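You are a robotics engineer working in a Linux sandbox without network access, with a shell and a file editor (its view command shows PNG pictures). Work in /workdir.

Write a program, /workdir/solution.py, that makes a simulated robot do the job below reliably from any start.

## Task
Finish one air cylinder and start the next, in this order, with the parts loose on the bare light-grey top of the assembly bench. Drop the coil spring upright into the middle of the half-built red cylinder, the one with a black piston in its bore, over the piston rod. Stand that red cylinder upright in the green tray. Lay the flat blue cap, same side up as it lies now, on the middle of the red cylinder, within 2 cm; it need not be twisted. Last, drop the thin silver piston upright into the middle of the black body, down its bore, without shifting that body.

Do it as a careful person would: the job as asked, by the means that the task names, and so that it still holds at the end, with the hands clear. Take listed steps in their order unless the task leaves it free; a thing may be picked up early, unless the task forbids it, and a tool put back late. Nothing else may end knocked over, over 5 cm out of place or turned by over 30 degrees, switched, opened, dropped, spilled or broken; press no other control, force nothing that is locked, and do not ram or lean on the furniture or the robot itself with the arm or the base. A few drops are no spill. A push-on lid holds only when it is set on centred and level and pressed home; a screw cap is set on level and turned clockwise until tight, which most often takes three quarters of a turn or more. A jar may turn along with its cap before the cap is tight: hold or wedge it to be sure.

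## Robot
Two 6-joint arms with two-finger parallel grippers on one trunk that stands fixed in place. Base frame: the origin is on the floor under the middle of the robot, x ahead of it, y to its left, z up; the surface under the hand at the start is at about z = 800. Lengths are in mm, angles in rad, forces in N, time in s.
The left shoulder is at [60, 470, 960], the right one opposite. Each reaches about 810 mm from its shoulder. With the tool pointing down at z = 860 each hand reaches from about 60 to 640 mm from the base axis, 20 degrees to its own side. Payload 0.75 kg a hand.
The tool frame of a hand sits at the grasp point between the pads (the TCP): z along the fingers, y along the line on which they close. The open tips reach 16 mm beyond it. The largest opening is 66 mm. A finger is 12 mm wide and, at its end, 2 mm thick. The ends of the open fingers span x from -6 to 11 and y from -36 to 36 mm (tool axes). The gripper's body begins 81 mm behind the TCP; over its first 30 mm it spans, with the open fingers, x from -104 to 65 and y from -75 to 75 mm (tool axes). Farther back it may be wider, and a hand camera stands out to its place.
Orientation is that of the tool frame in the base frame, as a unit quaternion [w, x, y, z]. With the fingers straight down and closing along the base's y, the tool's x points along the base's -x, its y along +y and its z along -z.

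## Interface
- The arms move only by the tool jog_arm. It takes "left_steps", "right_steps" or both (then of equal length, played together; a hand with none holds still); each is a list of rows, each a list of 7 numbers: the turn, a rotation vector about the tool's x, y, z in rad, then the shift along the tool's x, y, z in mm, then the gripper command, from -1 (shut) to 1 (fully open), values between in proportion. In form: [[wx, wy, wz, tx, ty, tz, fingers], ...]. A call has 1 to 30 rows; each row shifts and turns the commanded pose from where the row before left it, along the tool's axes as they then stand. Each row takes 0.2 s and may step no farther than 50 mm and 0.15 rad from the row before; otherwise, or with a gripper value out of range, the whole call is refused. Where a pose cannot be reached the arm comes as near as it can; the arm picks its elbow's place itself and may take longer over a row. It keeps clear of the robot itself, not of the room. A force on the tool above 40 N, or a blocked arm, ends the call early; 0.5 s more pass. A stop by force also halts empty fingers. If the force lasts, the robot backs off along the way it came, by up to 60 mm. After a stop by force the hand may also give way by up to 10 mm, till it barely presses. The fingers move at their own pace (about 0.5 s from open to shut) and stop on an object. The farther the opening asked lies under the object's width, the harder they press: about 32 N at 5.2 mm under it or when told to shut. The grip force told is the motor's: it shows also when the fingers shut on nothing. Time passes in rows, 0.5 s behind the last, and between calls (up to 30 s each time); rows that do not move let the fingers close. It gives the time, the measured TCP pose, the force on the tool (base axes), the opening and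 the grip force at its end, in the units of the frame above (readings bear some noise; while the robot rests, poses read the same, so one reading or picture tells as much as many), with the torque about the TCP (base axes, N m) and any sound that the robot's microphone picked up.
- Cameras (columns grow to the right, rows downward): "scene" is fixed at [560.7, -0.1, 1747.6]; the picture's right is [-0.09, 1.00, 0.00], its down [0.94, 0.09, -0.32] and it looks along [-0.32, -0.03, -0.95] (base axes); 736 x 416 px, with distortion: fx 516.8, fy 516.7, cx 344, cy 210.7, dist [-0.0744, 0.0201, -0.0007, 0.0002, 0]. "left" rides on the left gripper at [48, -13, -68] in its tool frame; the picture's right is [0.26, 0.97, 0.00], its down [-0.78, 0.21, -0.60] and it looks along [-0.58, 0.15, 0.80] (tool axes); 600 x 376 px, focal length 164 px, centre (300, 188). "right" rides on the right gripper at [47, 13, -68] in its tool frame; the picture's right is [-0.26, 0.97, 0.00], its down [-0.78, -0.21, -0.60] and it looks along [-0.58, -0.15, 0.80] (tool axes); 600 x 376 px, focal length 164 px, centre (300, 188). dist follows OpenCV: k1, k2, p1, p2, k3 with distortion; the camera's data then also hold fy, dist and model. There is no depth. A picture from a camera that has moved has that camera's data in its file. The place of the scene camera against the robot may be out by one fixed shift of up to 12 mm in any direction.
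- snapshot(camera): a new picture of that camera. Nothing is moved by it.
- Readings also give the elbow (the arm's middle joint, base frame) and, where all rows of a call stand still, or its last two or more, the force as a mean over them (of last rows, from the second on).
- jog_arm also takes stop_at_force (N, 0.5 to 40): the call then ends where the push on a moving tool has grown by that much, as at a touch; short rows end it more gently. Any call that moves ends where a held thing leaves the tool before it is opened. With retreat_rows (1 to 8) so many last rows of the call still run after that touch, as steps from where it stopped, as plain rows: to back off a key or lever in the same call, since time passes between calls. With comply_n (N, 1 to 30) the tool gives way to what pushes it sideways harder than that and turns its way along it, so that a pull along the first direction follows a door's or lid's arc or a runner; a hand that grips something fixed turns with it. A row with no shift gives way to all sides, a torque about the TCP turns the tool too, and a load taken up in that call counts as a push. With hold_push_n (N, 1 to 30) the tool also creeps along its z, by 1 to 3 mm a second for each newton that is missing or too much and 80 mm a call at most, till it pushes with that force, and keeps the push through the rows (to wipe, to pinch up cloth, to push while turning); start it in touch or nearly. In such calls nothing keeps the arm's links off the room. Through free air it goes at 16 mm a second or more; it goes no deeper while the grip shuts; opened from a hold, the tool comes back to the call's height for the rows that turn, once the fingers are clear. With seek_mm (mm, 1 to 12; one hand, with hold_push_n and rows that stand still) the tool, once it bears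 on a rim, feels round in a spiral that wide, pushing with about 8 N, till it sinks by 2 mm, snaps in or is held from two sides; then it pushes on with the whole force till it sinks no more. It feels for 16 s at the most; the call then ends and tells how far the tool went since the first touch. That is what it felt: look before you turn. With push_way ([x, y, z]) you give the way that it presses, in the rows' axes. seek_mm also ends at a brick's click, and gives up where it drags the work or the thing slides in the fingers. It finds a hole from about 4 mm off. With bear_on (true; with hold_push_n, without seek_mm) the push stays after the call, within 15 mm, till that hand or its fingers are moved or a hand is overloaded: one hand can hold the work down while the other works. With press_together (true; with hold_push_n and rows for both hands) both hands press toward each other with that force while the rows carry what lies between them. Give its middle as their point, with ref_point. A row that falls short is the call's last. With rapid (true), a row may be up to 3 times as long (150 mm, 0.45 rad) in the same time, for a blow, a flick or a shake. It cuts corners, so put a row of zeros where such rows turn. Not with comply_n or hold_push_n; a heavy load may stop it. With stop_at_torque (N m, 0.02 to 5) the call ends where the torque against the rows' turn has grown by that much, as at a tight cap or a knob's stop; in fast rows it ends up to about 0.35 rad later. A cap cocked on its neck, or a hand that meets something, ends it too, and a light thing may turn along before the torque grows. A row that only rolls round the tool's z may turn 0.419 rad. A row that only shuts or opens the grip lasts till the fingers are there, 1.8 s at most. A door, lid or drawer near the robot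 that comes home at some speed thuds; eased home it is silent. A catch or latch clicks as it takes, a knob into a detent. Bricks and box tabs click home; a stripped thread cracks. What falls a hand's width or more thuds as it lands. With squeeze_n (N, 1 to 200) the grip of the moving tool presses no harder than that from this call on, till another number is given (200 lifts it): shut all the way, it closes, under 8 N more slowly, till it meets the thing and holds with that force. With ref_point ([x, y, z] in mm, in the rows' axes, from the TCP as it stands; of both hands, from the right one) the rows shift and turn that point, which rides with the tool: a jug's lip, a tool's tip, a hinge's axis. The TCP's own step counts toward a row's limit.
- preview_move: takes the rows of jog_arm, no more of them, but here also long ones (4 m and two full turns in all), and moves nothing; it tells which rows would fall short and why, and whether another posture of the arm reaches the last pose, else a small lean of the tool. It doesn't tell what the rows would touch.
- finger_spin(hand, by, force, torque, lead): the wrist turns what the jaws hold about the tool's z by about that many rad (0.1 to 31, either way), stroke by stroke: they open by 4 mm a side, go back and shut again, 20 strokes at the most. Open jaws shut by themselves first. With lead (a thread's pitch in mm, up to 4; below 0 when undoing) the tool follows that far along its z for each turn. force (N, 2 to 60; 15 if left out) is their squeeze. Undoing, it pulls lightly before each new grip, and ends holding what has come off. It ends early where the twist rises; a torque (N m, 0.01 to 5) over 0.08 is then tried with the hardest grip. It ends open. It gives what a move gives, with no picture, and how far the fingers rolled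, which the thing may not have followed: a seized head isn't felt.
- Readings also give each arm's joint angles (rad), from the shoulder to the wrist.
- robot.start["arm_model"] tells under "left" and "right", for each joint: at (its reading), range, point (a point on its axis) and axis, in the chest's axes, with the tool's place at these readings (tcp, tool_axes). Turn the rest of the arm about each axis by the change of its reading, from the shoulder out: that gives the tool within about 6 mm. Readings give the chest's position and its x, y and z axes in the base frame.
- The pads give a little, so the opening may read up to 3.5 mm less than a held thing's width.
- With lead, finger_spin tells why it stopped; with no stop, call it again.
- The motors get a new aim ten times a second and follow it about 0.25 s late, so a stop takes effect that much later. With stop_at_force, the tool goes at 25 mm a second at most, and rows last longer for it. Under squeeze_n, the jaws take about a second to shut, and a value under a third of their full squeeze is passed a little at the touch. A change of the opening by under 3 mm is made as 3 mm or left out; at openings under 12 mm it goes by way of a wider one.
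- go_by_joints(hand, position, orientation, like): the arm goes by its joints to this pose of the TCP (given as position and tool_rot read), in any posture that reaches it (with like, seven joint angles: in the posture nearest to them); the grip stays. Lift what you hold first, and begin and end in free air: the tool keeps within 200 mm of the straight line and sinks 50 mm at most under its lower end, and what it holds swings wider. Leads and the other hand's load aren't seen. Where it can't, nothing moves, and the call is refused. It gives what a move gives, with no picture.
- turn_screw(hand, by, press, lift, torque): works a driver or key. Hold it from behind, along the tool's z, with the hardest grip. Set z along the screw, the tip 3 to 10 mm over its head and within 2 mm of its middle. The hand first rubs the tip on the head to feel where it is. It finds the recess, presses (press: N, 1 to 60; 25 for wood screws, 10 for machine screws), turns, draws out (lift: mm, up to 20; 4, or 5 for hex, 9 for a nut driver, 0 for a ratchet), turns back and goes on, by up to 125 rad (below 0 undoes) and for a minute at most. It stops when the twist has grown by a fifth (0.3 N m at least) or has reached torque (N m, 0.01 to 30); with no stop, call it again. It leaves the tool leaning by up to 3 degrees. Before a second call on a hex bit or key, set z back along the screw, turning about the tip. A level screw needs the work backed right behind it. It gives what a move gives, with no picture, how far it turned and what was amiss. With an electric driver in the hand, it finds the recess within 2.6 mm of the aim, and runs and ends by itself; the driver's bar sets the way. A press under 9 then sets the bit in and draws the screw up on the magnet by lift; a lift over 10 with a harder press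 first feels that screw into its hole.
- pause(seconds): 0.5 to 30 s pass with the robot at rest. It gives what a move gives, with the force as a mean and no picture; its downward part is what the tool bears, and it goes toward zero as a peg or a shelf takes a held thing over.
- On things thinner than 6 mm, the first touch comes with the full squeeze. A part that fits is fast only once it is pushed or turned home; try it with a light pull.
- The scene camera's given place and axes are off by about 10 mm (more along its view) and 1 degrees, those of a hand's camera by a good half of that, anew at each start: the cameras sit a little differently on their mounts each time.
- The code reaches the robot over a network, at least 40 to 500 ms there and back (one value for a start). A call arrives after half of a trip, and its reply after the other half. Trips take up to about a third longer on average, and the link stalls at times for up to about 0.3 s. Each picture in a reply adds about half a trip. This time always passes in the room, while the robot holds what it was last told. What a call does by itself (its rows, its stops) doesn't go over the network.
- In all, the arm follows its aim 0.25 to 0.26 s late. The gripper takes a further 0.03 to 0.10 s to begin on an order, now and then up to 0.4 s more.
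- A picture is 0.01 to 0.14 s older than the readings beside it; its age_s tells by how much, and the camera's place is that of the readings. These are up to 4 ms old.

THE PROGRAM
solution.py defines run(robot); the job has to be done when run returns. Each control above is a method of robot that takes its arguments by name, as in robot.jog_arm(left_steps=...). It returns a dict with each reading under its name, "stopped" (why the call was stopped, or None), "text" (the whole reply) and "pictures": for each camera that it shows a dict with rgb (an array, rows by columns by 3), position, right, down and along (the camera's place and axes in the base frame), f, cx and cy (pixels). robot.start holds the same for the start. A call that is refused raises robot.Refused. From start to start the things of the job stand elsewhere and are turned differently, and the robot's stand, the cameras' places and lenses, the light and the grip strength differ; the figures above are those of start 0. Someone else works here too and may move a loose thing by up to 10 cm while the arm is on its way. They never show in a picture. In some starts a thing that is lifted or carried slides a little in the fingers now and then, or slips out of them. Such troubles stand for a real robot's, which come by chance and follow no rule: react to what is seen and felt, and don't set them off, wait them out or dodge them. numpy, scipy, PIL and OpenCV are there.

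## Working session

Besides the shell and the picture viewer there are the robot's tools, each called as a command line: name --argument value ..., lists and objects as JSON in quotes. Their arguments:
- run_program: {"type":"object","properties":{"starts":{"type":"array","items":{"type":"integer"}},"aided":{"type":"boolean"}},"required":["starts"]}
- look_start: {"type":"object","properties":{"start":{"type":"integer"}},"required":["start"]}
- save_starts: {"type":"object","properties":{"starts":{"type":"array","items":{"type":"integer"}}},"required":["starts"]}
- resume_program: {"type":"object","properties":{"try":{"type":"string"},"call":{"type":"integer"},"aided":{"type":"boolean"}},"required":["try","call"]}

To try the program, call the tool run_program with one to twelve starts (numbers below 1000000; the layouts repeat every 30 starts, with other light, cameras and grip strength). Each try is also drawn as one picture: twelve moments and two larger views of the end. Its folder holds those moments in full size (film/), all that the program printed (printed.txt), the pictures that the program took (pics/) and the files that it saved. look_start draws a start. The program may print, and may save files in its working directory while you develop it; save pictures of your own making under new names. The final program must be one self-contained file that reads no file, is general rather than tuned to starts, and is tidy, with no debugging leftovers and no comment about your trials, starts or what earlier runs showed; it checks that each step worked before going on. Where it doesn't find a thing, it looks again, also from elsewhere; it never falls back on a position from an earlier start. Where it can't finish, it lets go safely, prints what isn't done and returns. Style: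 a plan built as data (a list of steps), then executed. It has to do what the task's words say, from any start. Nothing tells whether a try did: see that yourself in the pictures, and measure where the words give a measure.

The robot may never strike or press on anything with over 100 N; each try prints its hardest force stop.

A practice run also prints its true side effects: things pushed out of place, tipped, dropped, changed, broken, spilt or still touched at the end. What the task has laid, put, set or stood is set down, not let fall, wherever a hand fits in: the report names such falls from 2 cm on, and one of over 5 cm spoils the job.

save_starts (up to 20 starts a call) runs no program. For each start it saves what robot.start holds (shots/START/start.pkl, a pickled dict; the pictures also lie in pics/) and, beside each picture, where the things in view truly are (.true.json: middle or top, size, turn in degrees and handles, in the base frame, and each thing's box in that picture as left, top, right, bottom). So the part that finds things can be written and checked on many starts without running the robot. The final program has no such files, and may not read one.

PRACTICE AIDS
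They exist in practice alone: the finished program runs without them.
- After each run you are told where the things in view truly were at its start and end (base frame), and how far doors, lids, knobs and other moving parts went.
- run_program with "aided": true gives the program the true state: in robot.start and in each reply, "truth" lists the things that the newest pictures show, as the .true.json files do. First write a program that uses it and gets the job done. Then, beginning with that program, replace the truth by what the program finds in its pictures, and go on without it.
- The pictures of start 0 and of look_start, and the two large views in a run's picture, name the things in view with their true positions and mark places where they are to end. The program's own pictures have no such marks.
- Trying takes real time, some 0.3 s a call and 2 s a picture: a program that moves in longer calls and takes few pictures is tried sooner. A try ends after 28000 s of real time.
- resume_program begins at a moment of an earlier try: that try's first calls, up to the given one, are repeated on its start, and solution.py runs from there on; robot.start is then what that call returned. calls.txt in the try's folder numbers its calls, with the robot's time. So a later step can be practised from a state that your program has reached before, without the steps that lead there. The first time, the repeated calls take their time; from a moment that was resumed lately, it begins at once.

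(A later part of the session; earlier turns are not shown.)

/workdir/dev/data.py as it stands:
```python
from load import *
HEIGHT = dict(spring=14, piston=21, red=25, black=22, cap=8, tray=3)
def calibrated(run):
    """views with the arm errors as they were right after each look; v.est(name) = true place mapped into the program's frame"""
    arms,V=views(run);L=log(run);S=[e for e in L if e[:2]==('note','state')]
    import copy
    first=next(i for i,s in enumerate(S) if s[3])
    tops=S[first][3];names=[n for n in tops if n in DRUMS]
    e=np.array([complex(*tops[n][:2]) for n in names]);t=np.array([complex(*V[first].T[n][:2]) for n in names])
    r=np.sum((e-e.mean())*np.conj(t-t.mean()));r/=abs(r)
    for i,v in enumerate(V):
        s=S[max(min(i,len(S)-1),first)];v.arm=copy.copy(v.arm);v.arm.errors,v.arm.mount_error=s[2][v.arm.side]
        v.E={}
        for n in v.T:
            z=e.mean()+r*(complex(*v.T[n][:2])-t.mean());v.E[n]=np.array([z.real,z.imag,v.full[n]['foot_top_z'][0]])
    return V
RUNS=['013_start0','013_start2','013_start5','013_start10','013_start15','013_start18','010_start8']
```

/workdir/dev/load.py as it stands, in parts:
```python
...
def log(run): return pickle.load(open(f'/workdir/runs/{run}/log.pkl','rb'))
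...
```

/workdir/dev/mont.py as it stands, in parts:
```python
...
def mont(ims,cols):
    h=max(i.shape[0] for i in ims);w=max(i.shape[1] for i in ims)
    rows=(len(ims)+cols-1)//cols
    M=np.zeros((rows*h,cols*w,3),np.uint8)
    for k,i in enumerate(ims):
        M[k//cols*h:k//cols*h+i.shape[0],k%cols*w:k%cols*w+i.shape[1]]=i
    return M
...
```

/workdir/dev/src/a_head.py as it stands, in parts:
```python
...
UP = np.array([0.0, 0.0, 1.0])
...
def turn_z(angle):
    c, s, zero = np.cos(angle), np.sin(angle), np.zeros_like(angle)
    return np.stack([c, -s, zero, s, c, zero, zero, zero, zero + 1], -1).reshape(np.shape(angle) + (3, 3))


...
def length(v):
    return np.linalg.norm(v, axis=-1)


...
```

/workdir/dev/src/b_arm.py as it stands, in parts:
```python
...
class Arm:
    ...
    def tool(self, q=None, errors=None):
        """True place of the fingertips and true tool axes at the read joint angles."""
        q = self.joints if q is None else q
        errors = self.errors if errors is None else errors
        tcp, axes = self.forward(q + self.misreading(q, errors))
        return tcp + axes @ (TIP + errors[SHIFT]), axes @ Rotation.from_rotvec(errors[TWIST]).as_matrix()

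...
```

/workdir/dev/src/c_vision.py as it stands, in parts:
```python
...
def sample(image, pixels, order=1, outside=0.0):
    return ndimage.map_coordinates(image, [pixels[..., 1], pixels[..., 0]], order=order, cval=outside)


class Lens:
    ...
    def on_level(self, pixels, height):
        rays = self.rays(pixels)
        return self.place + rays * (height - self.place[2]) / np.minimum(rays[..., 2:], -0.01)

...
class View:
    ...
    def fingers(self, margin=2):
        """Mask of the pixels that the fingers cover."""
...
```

View /workdir/dev/a.png

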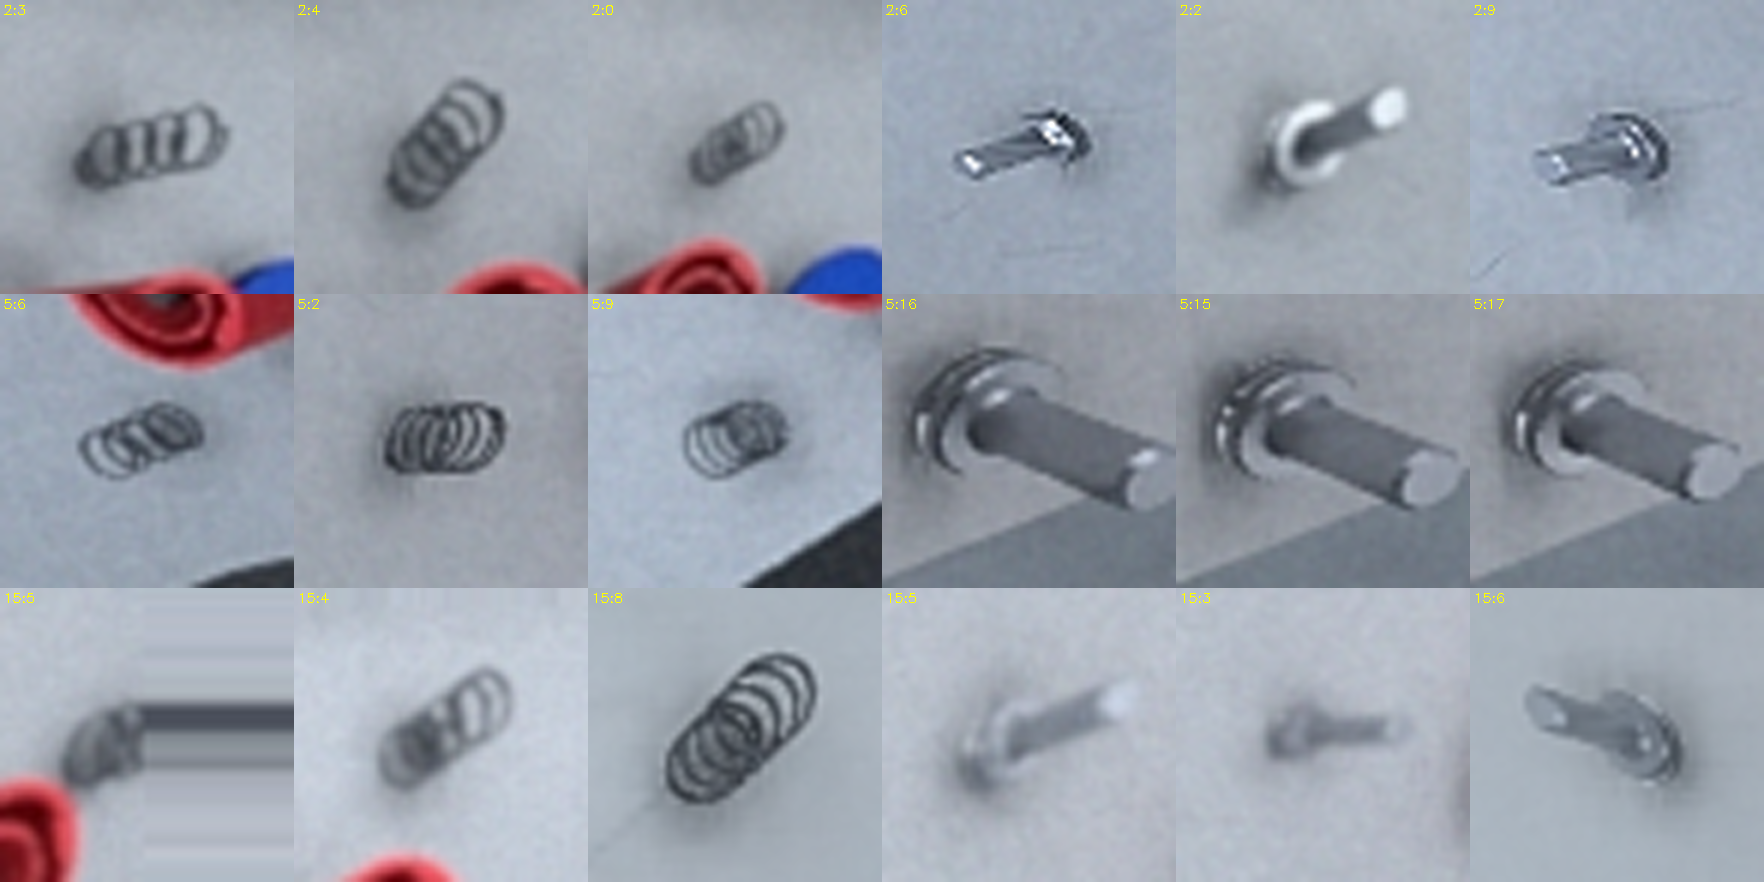

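```bash
cd /workdir/dev; cat > src/d_small.py <<'EOF'
SMALL = {"spring": 14.0, "piston": 21.0}       # heights of the parts that have no colour of their own
PAR = dict(head=3.5, rod=3.9, turns=5.0, coil=7.0, wire=1.1, blur=0.6, margin=4.0, hand=1)


def draw_part(lens, name, foot, axis):
    """What a small part may look like: the corner pixel of a window, a mask of the part with a margin
    in it, and layers whose weighted sum makes up the picture. The first six are the background's."""
    frame = Rotation.align_vectors([axis], [UP])[0].as_matrix()
    angles = np.linspace(0, 2 * np.pi, 160)

    def ring(radius, height, angles=angles):
        return lens.pixels(foot + (radius * turn_z(angles)[..., 0] + np.outer(height + 0 * angles, UP)) @ frame.T)

    outer = np.r_[ring(8 + PAR['margin'], 0), ring((7.5 if name == "spring" else 4) + PAR['margin'], SMALL[name])]
    corner = np.floor(outer.min(0)).astype(int) - 2
    size = np.ceil(outer.max(0)).astype(int) + 3 - corner
    scale = lens.f / ((foot - lens.place) @ lens.axes[:, 2])

    def paint(pixels, line=0.0):
        canvas = np.zeros(4 * size[::-1], np.uint8)
        points = np.rint((pixels - corner) * 64 + 24).astype(np.int32)
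        if line:
            cv2.polylines(canvas, [points], False, 255, max(round(4 * scale * line), 1), shift=4)
        else:
            cv2.fillConvexPoly(canvas, cv2.convexHull(points), 255, shift=4)
        return cv2.resize(canvas, tuple(size), interpolation=cv2.INTER_AREA) / 255

    v, u = np.meshgrid(np.linspace(-1, 1, size[1]), np.linspace(-1, 1, size[0]), indexing="ij")
    shade = cv2.GaussianBlur(paint(ring(8, 0)), (0, 0), 2.5 * scale)
    if name == "spring":
        layers = [paint(ring(PAR['coil'], 0.5 + 13 * angles / angles[-1], PAR['hand'] * PAR['turns'] * angles + phase), PAR['wire']) for phase in (0, 2.1, 4.2)]
        faces = [shade, sum(layers)]
    else:
        faces, uncovered = [], 1.0
        head, rod = PAR['head'], PAR['rod']
        for outline in (ring(rod, 21), np.r_[ring(rod, 21), ring(rod, head)], ring(8, head), np.r_[ring(8, head), ring(8, 0)]):
            faces.append(np.clip(paint(outline) + uncovered - 1, 0, 1))
            uncovered = uncovered - faces[-1]
        faces.append(shade * uncovered)
        layers = []
    layers += [face * slope for face in faces for slope in (1, u, v)]
    background = [1 + 0 * u, u, v, u * u, u * v, v * v]
    return corner, cv2.dilate(paint(outer), np.ones((3, 3))) > 0.5, np.array(background + [cv2.GaussianBlur(layer, (0, 0), PAR['blur']) for layer in layers])


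def match_part(view, name, foot, hidden, span, axis=UP):
    """Look for a small part within so many pixels of a place: its foot, and the share of the pattern there that it explains."""
    lens, grey = view.lens(), cv2.GaussianBlur(view.rgb.mean(2), (0, 0), 0.6)
    for span in (span, 2):
        corner, window, layers = draw_part(lens, name, foot, axis)
        shifts = np.stack(np.meshgrid(*[np.arange(-span, span + 1)] * 2), -1)
        pixels = shifts.reshape(-1, 1, 2) + corner + np.argwhere(window)[:, ::-1]
        weights, basis = 1.0 - sample(hidden, pixels, 0, 1), layers[:, window].T
        values = sample(grey, pixels, 0) * weights
        count = basis.shape[1]
        gram = (weights @ (basis[:, :, None] * basis[:, None]).reshape(len(basis), -1)).reshape(-1, count, count)
        gram += np.diag([1e-6] * 6 + [0.05] * (count - 6))
        sums = values @ basis
        plain, left = (np.sum(values ** 2, 1) - np.sum(np.linalg.solve(gram[:, :k, :k], sums[:, :k, None])[..., 0] * sums[:, :k], 1)
                       for k in (6, count))
        seen = weights.sum(1)
        scores = ((plain - left * (seen - 6) / np.maximum(seen - count, 1)) / (plain + seen * 0.006 ** 2 + 1e-9) * (seen > 0.35 * len(basis))).reshape(shifts.shape[:2])
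        row, column = np.array(np.unravel_index(scores[1:-1, 1:-1].argmax(), (2 * span - 1,) * 2)) + 1
        before, at, after = np.array([scores[row, column - 1:column + 2], scores[row - 1:row + 2, column]]).T
        shift = shifts[row, column] + np.clip(0.5 * (before - after) / (before - 2 * at + after - 1e-9), -1, 1)
        middle = foot + axis * SMALL[name] / 2
        foot = foot + lens.on_level(lens.pixels(middle) + shift, middle[2]) - middle
    return foot, at[0]


EOF
cat > s1.py <<'EOF'
from data import *
import time
for n in ('spring','piston'):
  for run in RUNS:
    V=calibrated(run);out=[]
    for i,v in enumerate(V):
        if v.tag in [n+k for k in '0123']:
            t=time.time()
            f,s=match_part(v,n,v.E[n],v.fingers(),8);_,s2=match_part(v,'piston' if n=='spring' else 'spring',v.E[n],v.fingers(),8)
            out.append('%5.1f %5.1f (%.2f %.2f)'%(*(f-v.E[n])[:2],s,s2))
    print(n,run[9:].ljust(2),' | '.join(out),'%.2f'%(time.time()-t))
EOF
python s1.py
```

```text
spring 0    0.6   0.8 (0.83 0.80) |   0.1   0.8 (0.83 0.82) |   0.2   0.7 (0.86 0.76) |   0.1   0.8 (0.87 0.70) 0.06
spring 2   -1.3  -0.6 (0.79 0.74) |  -0.6  -0.9 (0.56 0.53) |  -1.3  -0.7 (0.78 0.66) |  -1.2  -0.7 (0.70 0.59) 0.05
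spring 5    1.0   0.1 (0.86 0.79) |   1.3  -0.2 (0.91 0.83) |   1.5  -0.1 (0.84 0.79) |   1.5   0.1 (0.78 0.73) 0.05
spring 10   0.3  -0.0 (0.91 0.84) |   0.4   0.3 (0.87 0.79) |   0.6   0.6 (0.87 0.69) |   0.4   0.6 (0.84 0.67) 0.05
spring 15  -0.1   0.5 (0.88 0.80) |  -0.3   0.2 (0.89 0.79) |  -0.1   0.0 (0.83 0.69) |  -0.2   0.1 (0.85 0.65) 0.05
spring 18  -0.9   0.0 (0.87 0.81) |  -0.4  -0.0 (0.88 0.85) |  -0.5   0.0 (0.88 0.70) |  -0.4  -0.1 (0.87 0.68) 0.05
spring 8    1.0   0.9 (0.87 0.80) |   1.1   1.1 (0.87 0.83) |   0.9   0.7 (0.84 0.77) |   1.1   1.0 (0.85 0.74) 0.06
piston 0    0.9   1.8 (0.81 0.74) |   1.2   2.1 (0.83 0.80) |   0.5   1.4 (0.89 0.58) |   0.2   1.7 (0.84 0.63) 0.05
piston 2   -1.1  -0.4 (0.73 0.42) |  -1.2  -0.5 (0.55 0.38) |  -4.0  -1.9 (0.58 0.60) |  -2.1  -0.8 (0.61 0.43) 0.05
piston 5    2.0   0.0 (0.77 0.66) |   2.2   0.5 (0.75 0.72) |   1.7   0.1 (0.78 0.60) |   1.1   0.7 (0.67 0.51) 0.05
piston 10   1.4  -0.6 (0.77 0.58) |   1.1  -1.7 (0.74 0.55) |   2.0   0.3 (0.72 0.64) |   2.1   0.5 (0.68 0.66) 0.06
piston 15   0.7   0.1 (0.67 0.66) |   0.3   0.1 (0.57 0.63) |   0.5  -0.1 (0.57 0.42) |  -0.3   0.2 (0.61 0.47) 0.04
piston 18   0.2  -0.9 (0.74 0.51) |   0.3  -1.3 (0.76 0.65) |   2.0  -0.9 (0.72 0.62) |   1.7  -0.8 (0.72 0.63) 0.05
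piston 8    2.6   1.1 (0.77 0.64) |   2.2   1.6 (0.78 0.72) |   2.7   1.3 (0.76 0.63) |   3.0   1.1 (0.79 0.58) 0.05
```

```bash
cd /workdir/dev; cat > src/d_small.py <<'EOF'
SMALL = {"spring": 14.0, "piston": 21.0}       # heights of the parts that have no colour of their own
PAR = dict(head=3.5, rod=3.9, turns=5.0, coil=7.0, wire=1.1, blur=1.0, pre=0.8, margin=3.0, hand=1, top=21.0, R=8.0, halo=2.5, ridge=0.003, floor=0.004, end=0.5)


def slopes(image, blur):
    return np.array(np.gradient(cv2.GaussianBlur(image, (0, 0), blur)))


def draw_part(lens, name, foot, axis):
    """What a small part may look like: its pixels, and layers whose weighted sum gives the picture's slopes there."""
    frame = Rotation.align_vectors([axis], [UP])[0].as_matrix()
    angles = np.linspace(0, 2 * np.pi, 160)

    def ring(radius, height, angles=angles):
        return lens.pixels(foot + (radius * turn_z(angles)[..., 0] + np.outer(height + 0 * angles, UP)) @ frame.T)

    outer = np.r_[ring(8 + PAR['margin'], 0), ring((7.5 if name == "spring" else 4) + PAR['margin'], SMALL[name])]
    corner = np.floor(outer.min(0)).astype(int) - 4
    size = np.ceil(outer.max(0)).astype(int) + 5 - corner
    scale = lens.f / ((foot - lens.place) @ lens.axes[:, 2])

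    def paint(pixels, line=0.0):
        canvas = np.zeros(4 * size[::-1], np.uint8)
        points = np.rint((pixels - corner) * 64 + 24).astype(np.int32)
        if line:
            cv2.polylines(canvas, [points], False, 255, max(round(4 * scale * line), 1), shift=4)
        else:
            cv2.fillConvexPoly(canvas, cv2.convexHull(points), 255, shift=4)
        return cv2.resize(canvas, tuple(size), interpolation=cv2.INTER_AREA) / 255

    v, u = np.meshgrid(np.linspace(-1, 1, size[1]), np.linspace(-1, 1, size[0]), indexing="ij")
    shade = cv2.GaussianBlur(paint(ring(8, 0)), (0, 0), PAR['halo'] * scale)
    if name == "spring":
        layers = [paint(ring(PAR['coil'], PAR['end'] + (14 - 2 * PAR['end']) * angles / angles[-1], PAR['hand'] * PAR['turns'] * angles + phase), PAR['wire']) for phase in (0, 2.1, 4.2)]
        faces = [shade]
    else:
        faces, uncovered = [], 1.0
        head, rod, top, R = PAR['head'], PAR['rod'], PAR['top'], PAR['R']
        for outline in (ring(rod, top), np.r_[ring(rod, top), ring(rod, head)], ring(R, head), np.r_[ring(R, head), ring(R, 0)]):
            faces.append(np.clip(paint(outline) + uncovered - 1, 0, 1))
            uncovered = uncovered - faces[-1]
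        faces.append(shade * uncovered)
        layers = []
    layers += [face * slope for face in faces for slope in (1, u, v)]
    window = cv2.dilate(paint(outer), np.ones((3, 3))) > 0.5
    return corner + np.argwhere(window)[:, ::-1], np.array([slopes(layer, PAR['blur'])[:, window].ravel() for layer in layers]).T


def match_part(view, name, foot, hidden, span, axis=UP):
    """Look for a small part within so many pixels of a place: its foot, and the share of the pattern there that it explains."""
    lens, images = view.lens(), slopes(np.log(view.rgb.mean(2) + 0.3), PAR['pre'])
    for span in (span, 2):
        pixels, basis = draw_part(lens, name, foot, axis)
        shifts = np.stack(np.meshgrid(*[np.arange(-span, span + 1)] * 2), -1)
        pixels = shifts.reshape(-1, 1, 2) + pixels
        weights = np.tile(1.0 - sample(hidden, pixels, 0, 1), 2)
        values = np.hstack([sample(image, pixels, 0) for image in images]) * weights
        count = basis.shape[1]
        gram = (weights @ (basis[:, :, None] * basis[:, None]).reshape(len(basis), -1)).reshape(-1, count, count)
        sums = values @ basis
        explained = np.sum(np.linalg.solve(gram + PAR['ridge'] * np.eye(count), sums[..., None])[..., 0] * sums, 1)
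        scores = (explained / (np.sum(values ** 2, 1) + len(basis) * PAR['floor'] ** 2) * (weights.mean(1) > 0.3)).reshape(shifts.shape[:2])
        row, column = np.array(np.unravel_index(scores[1:-1, 1:-1].argmax(), (2 * span - 1,) * 2)) + 1
        before, at, after = np.array([scores[row, column - 1:column + 2], scores[row - 1:row + 2, column]]).T
        shift = shifts[row, column] + np.clip(0.5 * (before - after) / (before - 2 * at + after - 1e-9), -1, 1)
        middle = foot + axis * SMALL[name] / 2
        foot = foot + lens.on_level(lens.pixels(middle) + shift, middle[2]) - middle
    return foot, at[0]


EOF
python s1.py
cat > s2.py <<'EOF'
from data import *
D={n:[] for n in SMALL}
for run in RUNS:
    V=calibrated(run)
    for n in SMALL:
        for i,v in enumerate(V):
            if n not in v.E or v.E[n][2]>801 or not(v.tag in [n+k for k in '0123']+['survey','study']): continue
            L=v.lens();p=v.E[n]+[0,0,7];px=L.pixels(p)
            if sample(v.fingers(10),px[None],0,1)[0]==0 and px[1]>20 and length(p-L.place)<260:
                h=v.fingers(3);D[n].append((v,match_part(v,n,v.E[n],h,8)[0],h))
print({n:len(d) for n,d in D.items()})
def ev(n): return np.mean([match_part(v,n,f,h,3)[1] for v,f,h in D[n]])
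for n,k,vals in eval(sys.argv[1]):
    old=PAR[k];r=[]
    for x in vals: PAR[k]=x;r.append(ev(n))
    PAR[k]=vals[int(np.argmax(r))];print(n,k,dict(zip(vals,np.round(r,3).tolist())))
EOF
python s2.py "[('spring','hand',(1,-1)),('spring','turns',(4,4.5,5,5.5,6,6.5,7)),('spring','coil',(6.4,6.6,6.8,7,7.2)),('spring','wire',(.6,.8,1,1.2)),('spring','end',(0,.5,1)),('spring','blur',(.8,1,1.2)),('piston','head',(2.5,3,3.5,4,4.5,5)),('piston','rod',(3.3,3.5,3.7,3.9,4.1)),('piston','top',(19,20,21,22)),('piston','R',(7.4,7.7,8,8.3)),('piston','halo',(1.5,2.5,4))]"
```

```text
spring 0    0.6   0.7 (0.85 0.81) |   0.1   0.7 (0.83 0.84) |  -0.0   0.7 (0.82 0.77) |  -0.1   0.8 (0.80 0.72) 0.07
spring 2   -1.1  -0.7 (0.80 0.78) |  -0.6  -0.8 (0.53 0.47) |  -1.3  -0.8 (0.77 0.62) |  -1.1  -0.7 (0.67 0.55) 0.06
spring 5    1.0  -0.1 (0.85 0.79) |   1.3  -0.3 (0.88 0.81) |   1.4  -0.3 (0.81 0.79) |   1.5  -0.1 (0.74 0.71) 0.05
spring 10   0.5   0.2 (0.89 0.84) |   0.4   0.3 (0.87 0.80) |   0.4   0.6 (0.82 0.70) |   0.3   0.7 (0.79 0.67) 0.06
spring 15   0.1   0.6 (0.86 0.82) |  -0.1   0.2 (0.86 0.79) |  -0.1   0.1 (0.77 0.73) |  -0.2   0.1 (0.80 0.67) 0.05
spring 18  -0.8  -0.1 (0.88 0.84) |  -0.5  -0.1 (0.87 0.86) |  -0.7  -0.1 (0.86 0.74) |  -0.5  -0.2 (0.82 0.71) 0.05
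spring 8    1.1   0.9 (0.85 0.82) |   1.1   1.1 (0.87 0.81) |   0.9   0.8 (0.81 0.75) |   1.1   1.0 (0.79 0.70) 0.06
piston 0    0.7   1.4 (0.77 0.41) |   0.6   1.4 (0.73 0.46) |   0.6   1.4 (0.75 0.40) |   0.6   1.6 (0.66 0.40) 0.06
piston 2   -1.2  -0.4 (0.78 0.47) |  -1.1  -0.6 (0.64 0.42) |  -0.8   0.3 (0.58 0.47) |  -2.1  -0.8 (0.55 0.36) 0.05
piston 5    1.9  -0.1 (0.75 0.29) |   1.4   0.2 (0.65 0.38) |   1.5  -0.0 (0.64 0.38) |   0.5   0.4 (0.50 0.29) 0.05
piston 10   1.4  -0.2 (0.77 0.39) |   0.3  -0.1 (0.70 0.47) |   1.9   0.2 (0.69 0.50) |   0.6  -1.1 (0.60 0.48) 0.06
piston 15   0.4   0.3 (0.71 0.53) |   0.5  -0.6 (0.54 0.46) |   0.5  -0.4 (0.60 0.34) |  -0.6   0.1 (0.62 0.27) 0.04
piston 18   0.2  -0.7 (0.75 0.32) |   0.4  -1.2 (0.73 0.52) |   1.9  -0.9 (0.70 0.50) |  -0.5  -0.4 (0.67 0.40) 0.05
piston 8    2.5   1.3 (0.77 0.32) |   2.3   1.5 (0.71 0.37) |   2.8   1.2 (0.73 0.52) |   3.1   1.2 (0.71 0.45) 0.06
{'spring': 46, 'piston': 45}
spring hand {1: 0.775, -1: 0.776}
spring turns {4: 0.772, 4.5: 0.775, 5: 0.776, 5.5: 0.779, 6: 0.78, 6.5: 0.783, 7: 0.783}
spring coil {6.4: 0.759, 6.6: 0.79, 6.8: 0.797, 7: 0.783, 7.2: 0.751}
spring wire {0.6: 0.788, 0.8: 0.793, 1: 0.799, 1.2: 0.799}
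spring end {0: 0.804, 0.5: 0.799, 1: 0.79}
spring blur {0.8: 0.816, 1: 0.804, 1.2: 0.782}
piston head {2.5: 0.709, 3: 0.708, 3.5: 0.705, 4: 0.703, 4.5: 0.698, 5: 0.693}
piston rod {3.3: 0.737, 3.5: 0.731, 3.7: 0.72, 3.9: 0.709, 4.1: 0.696}
piston top {19: 0.739, 20: 0.74, 21: 0.737, 22: 0.73}
piston R {7.4: 0.751, 7.7: 0.749, 8: 0.74, 8.3: 0.719}
piston halo {1.5: 0.732, 2.5: 0.751, 4: 0.758}
```

```bash
cd /workdir/dev; sed -i "s/^PAR = .*/PAR = dict(head=3.0, rod=3.3, turns=6.0, coil=6.75, wire=1.1, blur=0.85, pre=0.8, margin=3.0, hand=1, top=20.5, R=7.6, halo=3.5, ridge=0.003, floor=0.004, end=0.0)/" src/d_small.py; python s2.py "[('piston','rod',(2.7,2.9,3.1,3.3)),('piston','head',(2,3,4,5)),('piston','top',(19,20,21,22)),('piston','R',(7.2,7.4,7.7,8)),('piston','blur',(.7,.85,1))]"; python s1.py
cat > s3.py <<'EOF'
from data import *
ims=[];n='piston'
for run in RUNS:
    V=calibrated(run);out=[]
    for i,v in enumerate(V):
        if v.tag in [n+k for k in '0123']:
            f,s=match_part(v,n,v.E[n],v.fingers(3),8);L=v.lens();c=L.pixels(f+10*UP).round();S=6;h=18
            g=cv2.getRectSubPix(v.rgb.mean(2),(2*h+1,2*h+1),tuple(c));g=np.clip((g/np.median(g)-1)*1.2+0.6,0,1)
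            im=cv2.cvtColor(cv2.resize((g*255).astype(np.uint8),None,fx=S,fy=S,interpolation=cv2.INTER_CUBIC),cv2.COLOR_GRAY2BGR)
            for r,z in((8,3),(3.3,21)):
                for p in L.pixels(f+r*turn_z(np.arange(0,6.28,0.5236))[...,0]+z*UP): cv2.circle(im,tuple(np.rint((p-c+h+0.5)*S-0.5).astype(int).tolist()),1,(0,255,0),-1)
            cv2.putText(im,f'{run[9:]}:{v.tag} {s:.2f}',(3,14),0,0.45,(0,0,255),1);ims.append(im)
cv2.imwrite('a.png',mont(ims,8))
EOF
python s3.py
```

```text
{'spring': 46, 'piston': 45}
piston rod {2.7: 0.714, 2.9: 0.738, 3.1: 0.754, 3.3: 0.762}
piston head {2: 0.757, 3: 0.762, 4: 0.761, 5: 0.756}
piston top {19: 0.758, 20: 0.762, 21: 0.76, 22: 0.754}
piston R {7.2: 0.757, 7.4: 0.761, 7.7: 0.759, 8: 0.749}
piston blur {0.7: 0.75, 0.85: 0.761, 1: 0.763}
spring 0    0.6   0.8 (0.87 0.82) |   0.1   0.8 (0.84 0.79) |   0.1   0.8 (0.84 0.74) |  -0.0   0.8 (0.81 0.76) 0.07
spring 2   -1.2  -0.8 (0.82 0.78) |  -0.6  -0.7 (0.61 0.52) |  -1.2  -0.8 (0.80 0.59) |  -1.0  -0.7 (0.71 0.54) 0.06
spring 5    1.0   0.0 (0.86 0.84) |   1.3  -0.2 (0.90 0.83) |   1.6  -0.3 (0.87 0.72) |   1.6  -0.1 (0.79 0.65) 0.06
spring 10   0.4   0.1 (0.90 0.87) |   0.5   0.3 (0.90 0.82) |   0.6   0.6 (0.86 0.63) |   0.4   0.7 (0.85 0.69) 0.06
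spring 15   0.0   0.5 (0.88 0.87) |  -0.1   0.2 (0.89 0.81) |   0.0   0.2 (0.82 0.68) |  -0.1   0.2 (0.86 0.65) 0.05
spring 18  -0.9   0.0 (0.89 0.91) |  -0.4  -0.1 (0.89 0.87) |  -0.6  -0.1 (0.89 0.72) |  -0.4  -0.2 (0.85 0.69) 0.05
spring 8    1.1   0.7 (0.89 0.83) |   1.1   1.0 (0.90 0.82) |   1.0   0.8 (0.86 0.71) |   1.3   1.0 (0.83 0.63) 0.06
piston 0    0.3   1.7 (0.76 0.40) |   0.7   1.4 (0.68 0.45) |   0.0   0.9 (0.84 0.38) |  -0.2   1.3 (0.85 0.35) 0.06
piston 2   -1.3  -0.6 (0.77 0.49) |  -1.5   0.1 (0.63 0.42) |  -1.3  -0.2 (0.75 0.47) |  -1.5  -0.3 (0.74 0.37) 0.06
piston 5    1.5   0.3 (0.75 0.29) |   1.6   0.2 (0.65 0.36) |   1.0   0.0 (0.75 0.39) |   0.6   0.4 (0.65 0.31) 0.05
piston 10   0.9   0.2 (0.76 0.39) |   0.5   0.3 (0.72 0.45) |   1.3  -0.3 (0.80 0.49) |   1.3  -0.2 (0.75 0.47) 0.07
piston 15   0.4   0.2 (0.75 0.52) |  -0.5   0.6 (0.61 0.41) |   0.0  -0.2 (0.60 0.32) |  -0.8  -0.3 (0.66 0.28) 0.04
piston 18   0.1   0.0 (0.79 0.33) |   0.6  -0.8 (0.73 0.51) |   0.8  -0.4 (0.78 0.48) |   0.4  -0.5 (0.83 0.43) 0.05
piston 8    2.5   1.9 (0.80 0.32) |   2.7   1.8 (0.73 0.37) |   2.0   1.3 (0.80 0.53) |   2.1   1.6 (0.80 0.45) 0.06
```

View /workdir/dev/a.png

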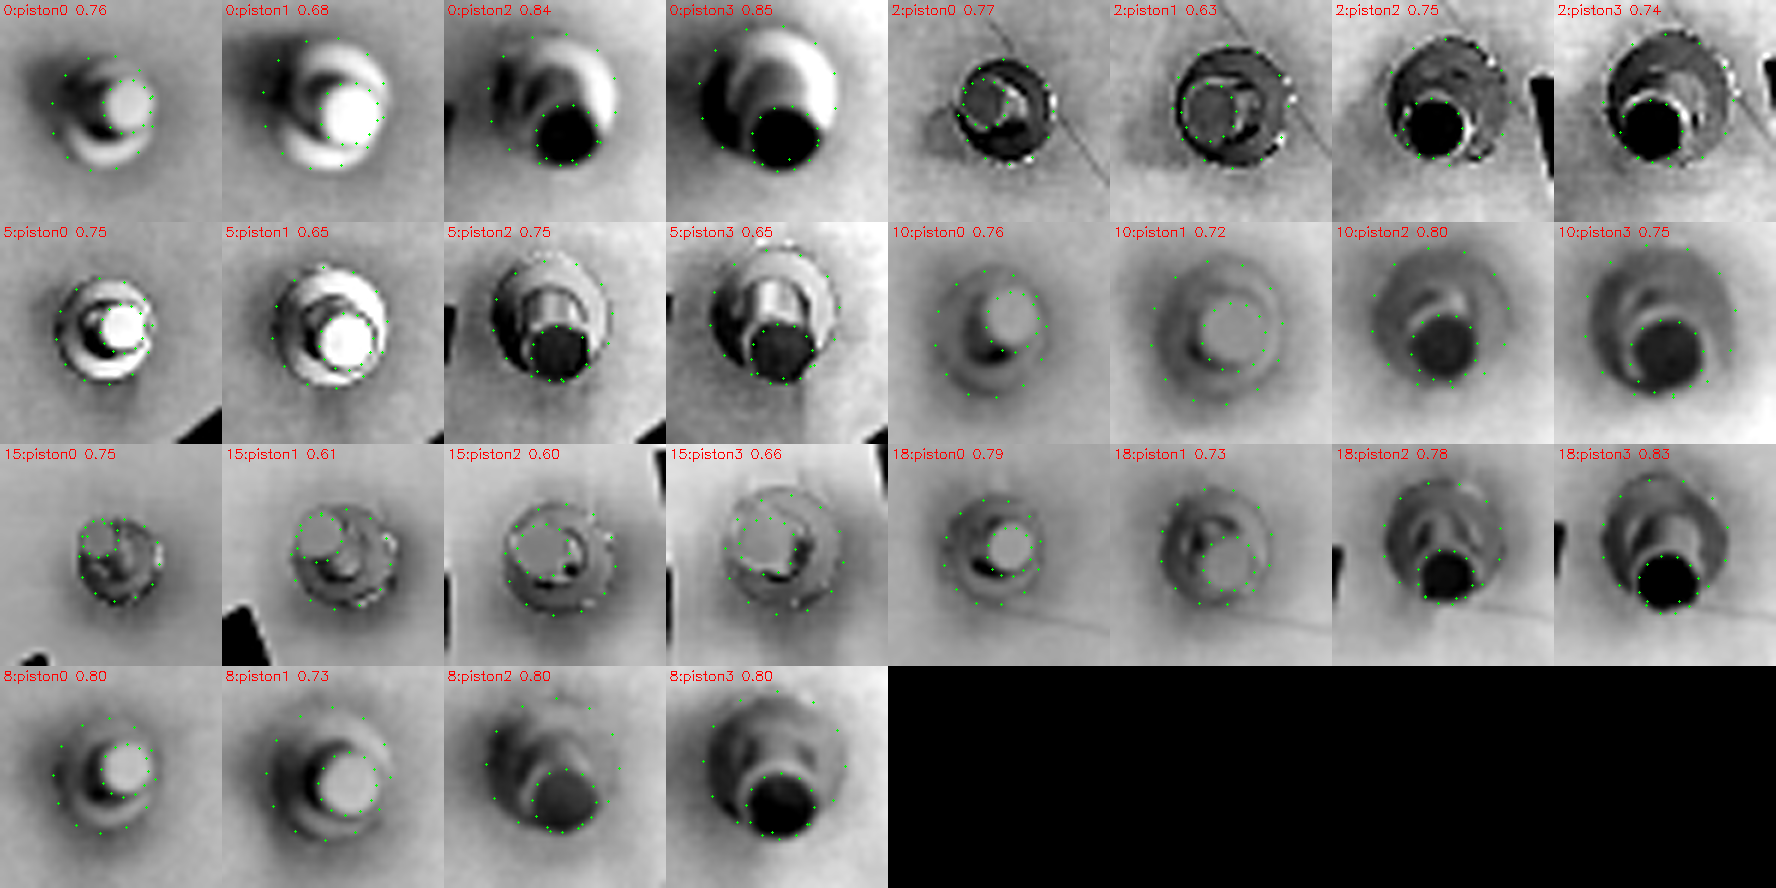

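```bash
cd /workdir/dev; sed -i "s/blur=0.85/blur=0.9/" src/d_small.py; cat > s4.py <<'EOF'
from data import *
ims=[]
for n in SMALL:
  for run in RUNS:
    V=calibrated(run);out=[];T={v.tag:v for v in V}
    v=T[n+'3'];f,s=match_part(v,n,v.E[n],v.fingers(3),8)
    v=T[n+'4'];tip,ax=v.arm.tool(v.joints);held=ax.T@(f-tip);y0=held[1];held[1]=0;up=ax.T@UP
    for k in '45678':
        v=T[n+k];tip,ax=v.arm.tool(v.joints)
        f,s=match_part(v,n,tip+ax@held,v.fingers(int(sys.argv[1])),6,ax@up)
        d=turn_z(np.arctan2(ax[1,0],ax[0,0])).T@(f-tip-ax@held)
        out.append('%4.1f %4.1f (%.2f)'%(*d[:2],s))
        if n=='piston' and k!='4':
            L=v.lens();c=L.pixels(f+10*UP).round();S=6;h=18
            g=cv2.getRectSubPix(v.rgb.mean(2),(2*h+1,2*h+1),tuple(c));g=np.clip(g/g.max(),0,1);m=cv2.getRectSubPix(v.fingers(int(sys.argv[1])),(2*h+1,2*h+1),tuple(c))
            im=cv2.cvtColor(cv2.resize((g*255).astype(np.uint8),None,fx=S,fy=S,interpolation=cv2.INTER_CUBIC),cv2.COLOR_GRAY2BGR)
            im[cv2.resize(m,None,fx=S,fy=S,interpolation=0)>0,0]=120
            for r,z in((8,3),(3.3,21)):
                for p in L.pixels(f+r*turn_z(np.arange(0,6.28,0.5236))[...,0]+z*ax@up): cv2.circle(im,tuple(np.rint((p-c+h+0.5)*S-0.5).astype(int).tolist()),1,(0,255,0),-1)
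            cv2.putText(im,f'{run[9:]}:{v.tag} {s:.2f}',(3,14),0,0.45,(0,0,255),1);ims.append(im)
    print(n,run[9:].ljust(2),held,'%.1f'%y0,' | '.join(out))
cv2.imwrite('a.png',mont(ims,8))
EOF
python s4.py 1;python s4.py 2
```

```text
spring 0  [-1.37  0.    8.84] 1.2 -0.2 -0.2 (0.70) | -0.2 -0.3 (0.78) | -1.7 -1.7 (0.12) |  0.7  0.6 (0.18) | -0.0 -0.3 (0.24)
spring 2  [-1.94  0.    7.87] 2.3 -0.2  0.1 (0.56) | -0.1  0.2 (0.74) |  0.1  0.6 (0.16) | -3.5  0.2 (0.23) |  0.0  0.2 (0.28)
spring 5  [-3.43  0.    8.25] -2.1  0.2  0.2 (0.64) |  0.1  0.1 (0.83) | -0.9 -0.1 (0.21) | -2.5  1.3 (0.23) |  0.2  0.2 (0.32)
spring 10 [-4.02  0.    5.38] 0.5  0.3  0.1 (0.51) |  0.2  0.1 (0.76) | -0.9 -0.1 (0.17) | -2.8 -0.0 (0.22) |  0.2 -0.1 (0.30)
spring 15 [-5.47  0.    7.54] -2.5  0.1  0.0 (0.67) |  0.0  0.1 (0.80) | -1.4  0.2 (0.23) | -3.1  0.5 (0.25) |  0.3  0.5 (0.30)
spring 18 [-4.74  0.    7.47] -1.5  0.0  0.0 (0.67) | -0.0 -0.0 (0.80) | -0.1  0.3 (0.19) | -1.8  0.4 (0.27) | -3.7  0.1 (0.30)
spring 8  [-0.3   0.    6.69] -1.5 -0.5 -0.1 (0.57) | -0.4  0.1 (0.86) |  0.4 -0.7 (0.13) | -0.2  0.1 (0.23) | -0.3  0.2 (0.33)
piston 0  [-3.31  0.   12.86] 0.9  0.5 -0.5 (0.80) |  0.5 -0.5 (0.82) |  0.5 -0.8 (0.88) |  0.5 -0.9 (0.88) |  0.5 -0.9 (0.87)
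piston 2  [-4.25  0.   11.97] 1.2 -0.1 -0.0 (0.82) | -0.1 -0.0 (0.86) |  0.5 -0.3 (0.71) |  0.5 -0.4 (0.78) |  0.6 -0.5 (0.77)
piston 5  [-7.93  0.   12.38] -1.4  1.1  0.4 (0.63) |  1.2  0.6 (0.65) |  1.3 -0.1 (0.90) |  1.3 -0.0 (0.89) |  1.3 -0.1 (0.87)
piston 10 [-4.21  0.   12.25] 0.1  0.8 -0.8 (0.70) |  0.8 -0.4 (0.83) |  1.7 -0.2 (0.60) |  1.7  0.3 (0.67) |  1.3  0.3 (0.77)
piston 15 [-13.52   0.     8.35] -0.3 -0.3  1.0 (0.40) |  0.6  1.4 (0.55) | -3.6  0.4 (0.63) |  0.5  1.3 (0.63) |  0.3  1.2 (0.46)
piston 18 [-5.12  0.   12.75] -0.2  0.1 -0.5 (0.78) |  0.0 -0.2 (0.83) |  0.8  0.3 (0.64) |  1.9  0.2 (0.67) |  1.2  0.3 (0.71)
piston 8  [-1.39  0.   12.9 ] -0.2  0.5 -0.4 (0.77) |  0.5 -0.4 (0.82) |  1.5 -0.3 (0.54) |  1.9  0.2 (0.67) |  1.2 -0.2 (0.77)
spring 0  [-1.37  0.    8.84] 1.2 -0.1 -0.2 (0.73) | -0.2 -0.3 (0.80) | -2.1 -2.2 (0.14) |  0.7  0.6 (0.20) | -0.0 -0.3 (0.27)
spring 2  [-1.94  0.    7.87] 2.3 -0.1  0.0 (0.56) | -0.1  0.2 (0.75) |  0.2  0.6 (0.16) | -3.5  0.2 (0.23) | -0.0  0.2 (0.30)
spring 5  [-3.43  0.    8.25] -2.1  0.2  0.2 (0.65) |  0.1  0.0 (0.85) | -0.8  0.1 (0.21) | -2.5  1.3 (0.23) |  0.1  0.2 (0.34)
spring 10 [-4.02  0.    5.38] 0.5  0.2  0.3 (0.55) |  0.2  0.1 (0.80) | -0.8 -0.2 (0.18) | -2.9 -0.1 (0.25) |  0.2 -0.1 (0.32)
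spring 15 [-5.47  0.    7.54] -2.5  0.1  0.0 (0.67) |  0.0  0.1 (0.81) | -1.4  0.2 (0.23) | -3.1  0.8 (0.28) |  0.3  0.3 (0.32)
spring 18 [-4.74  0.    7.47] -1.5  0.1  0.1 (0.70) |  0.0  0.0 (0.84) |  0.2  0.5 (0.20) | -1.8  0.9 (0.29) | -3.7  0.1 (0.32)
spring 8  [-0.3   0.    6.69] -1.5 -0.5 -0.1 (0.57) | -0.4  0.1 (0.87) |  0.4 -0.8 (0.14) | -0.2  0.1 (0.21) | -0.3  0.3 (0.32)
piston 0  [-3.31  0.   12.86] 0.9  0.5 -0.5 (0.80) |  0.4 -0.5 (0.80) |  0.4 -0.8 (0.90) |  0.4 -0.9 (0.90) |  0.4 -0.9 (0.88)
piston 2  [-4.25  0.   11.97] 1.2  0.2 -0.8 (0.74) |  0.3 -0.4 (0.80) |  0.6 -0.4 (0.76) |  0.5 -0.4 (0.81) |  0.5 -0.5 (0.80)
piston 5  [-7.93  0.   12.38] -1.4  1.1  0.6 (0.67) |  1.2  0.6 (0.73) |  1.3  0.1 (0.94) |  1.3  0.1 (0.93) |  1.3  0.1 (0.92)
piston 10 [-4.21  0.   12.25] 0.1  0.8 -0.9 (0.72) |  0.7 -0.4 (0.84) |  1.7 -0.2 (0.61) |  1.7  0.2 (0.68) |  1.2  0.4 (0.78)
piston 15 [-13.52   0.     8.35] -0.3  5.0  3.2 (0.00) |  5.0  3.2 (0.00) |  5.0  3.2 (0.00) |  5.0  3.2 (0.00) |  5.0  3.2 (0.00)
piston 18 [-5.12  0.   12.75] -0.2  0.0 -0.3 (0.79) | -0.0 -0.0 (0.85) |  0.8  0.3 (0.66) |  1.9  0.2 (0.71) |  1.1  0.3 (0.75)
piston 8  [-1.39  0.   12.9 ] -0.2  0.4 -0.1 (0.78) |  0.5 -0.4 (0.83) |  1.5 -0.2 (0.56) |  1.9  0.2 (0.69) |  1.3 -0.2 (0.79)
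```

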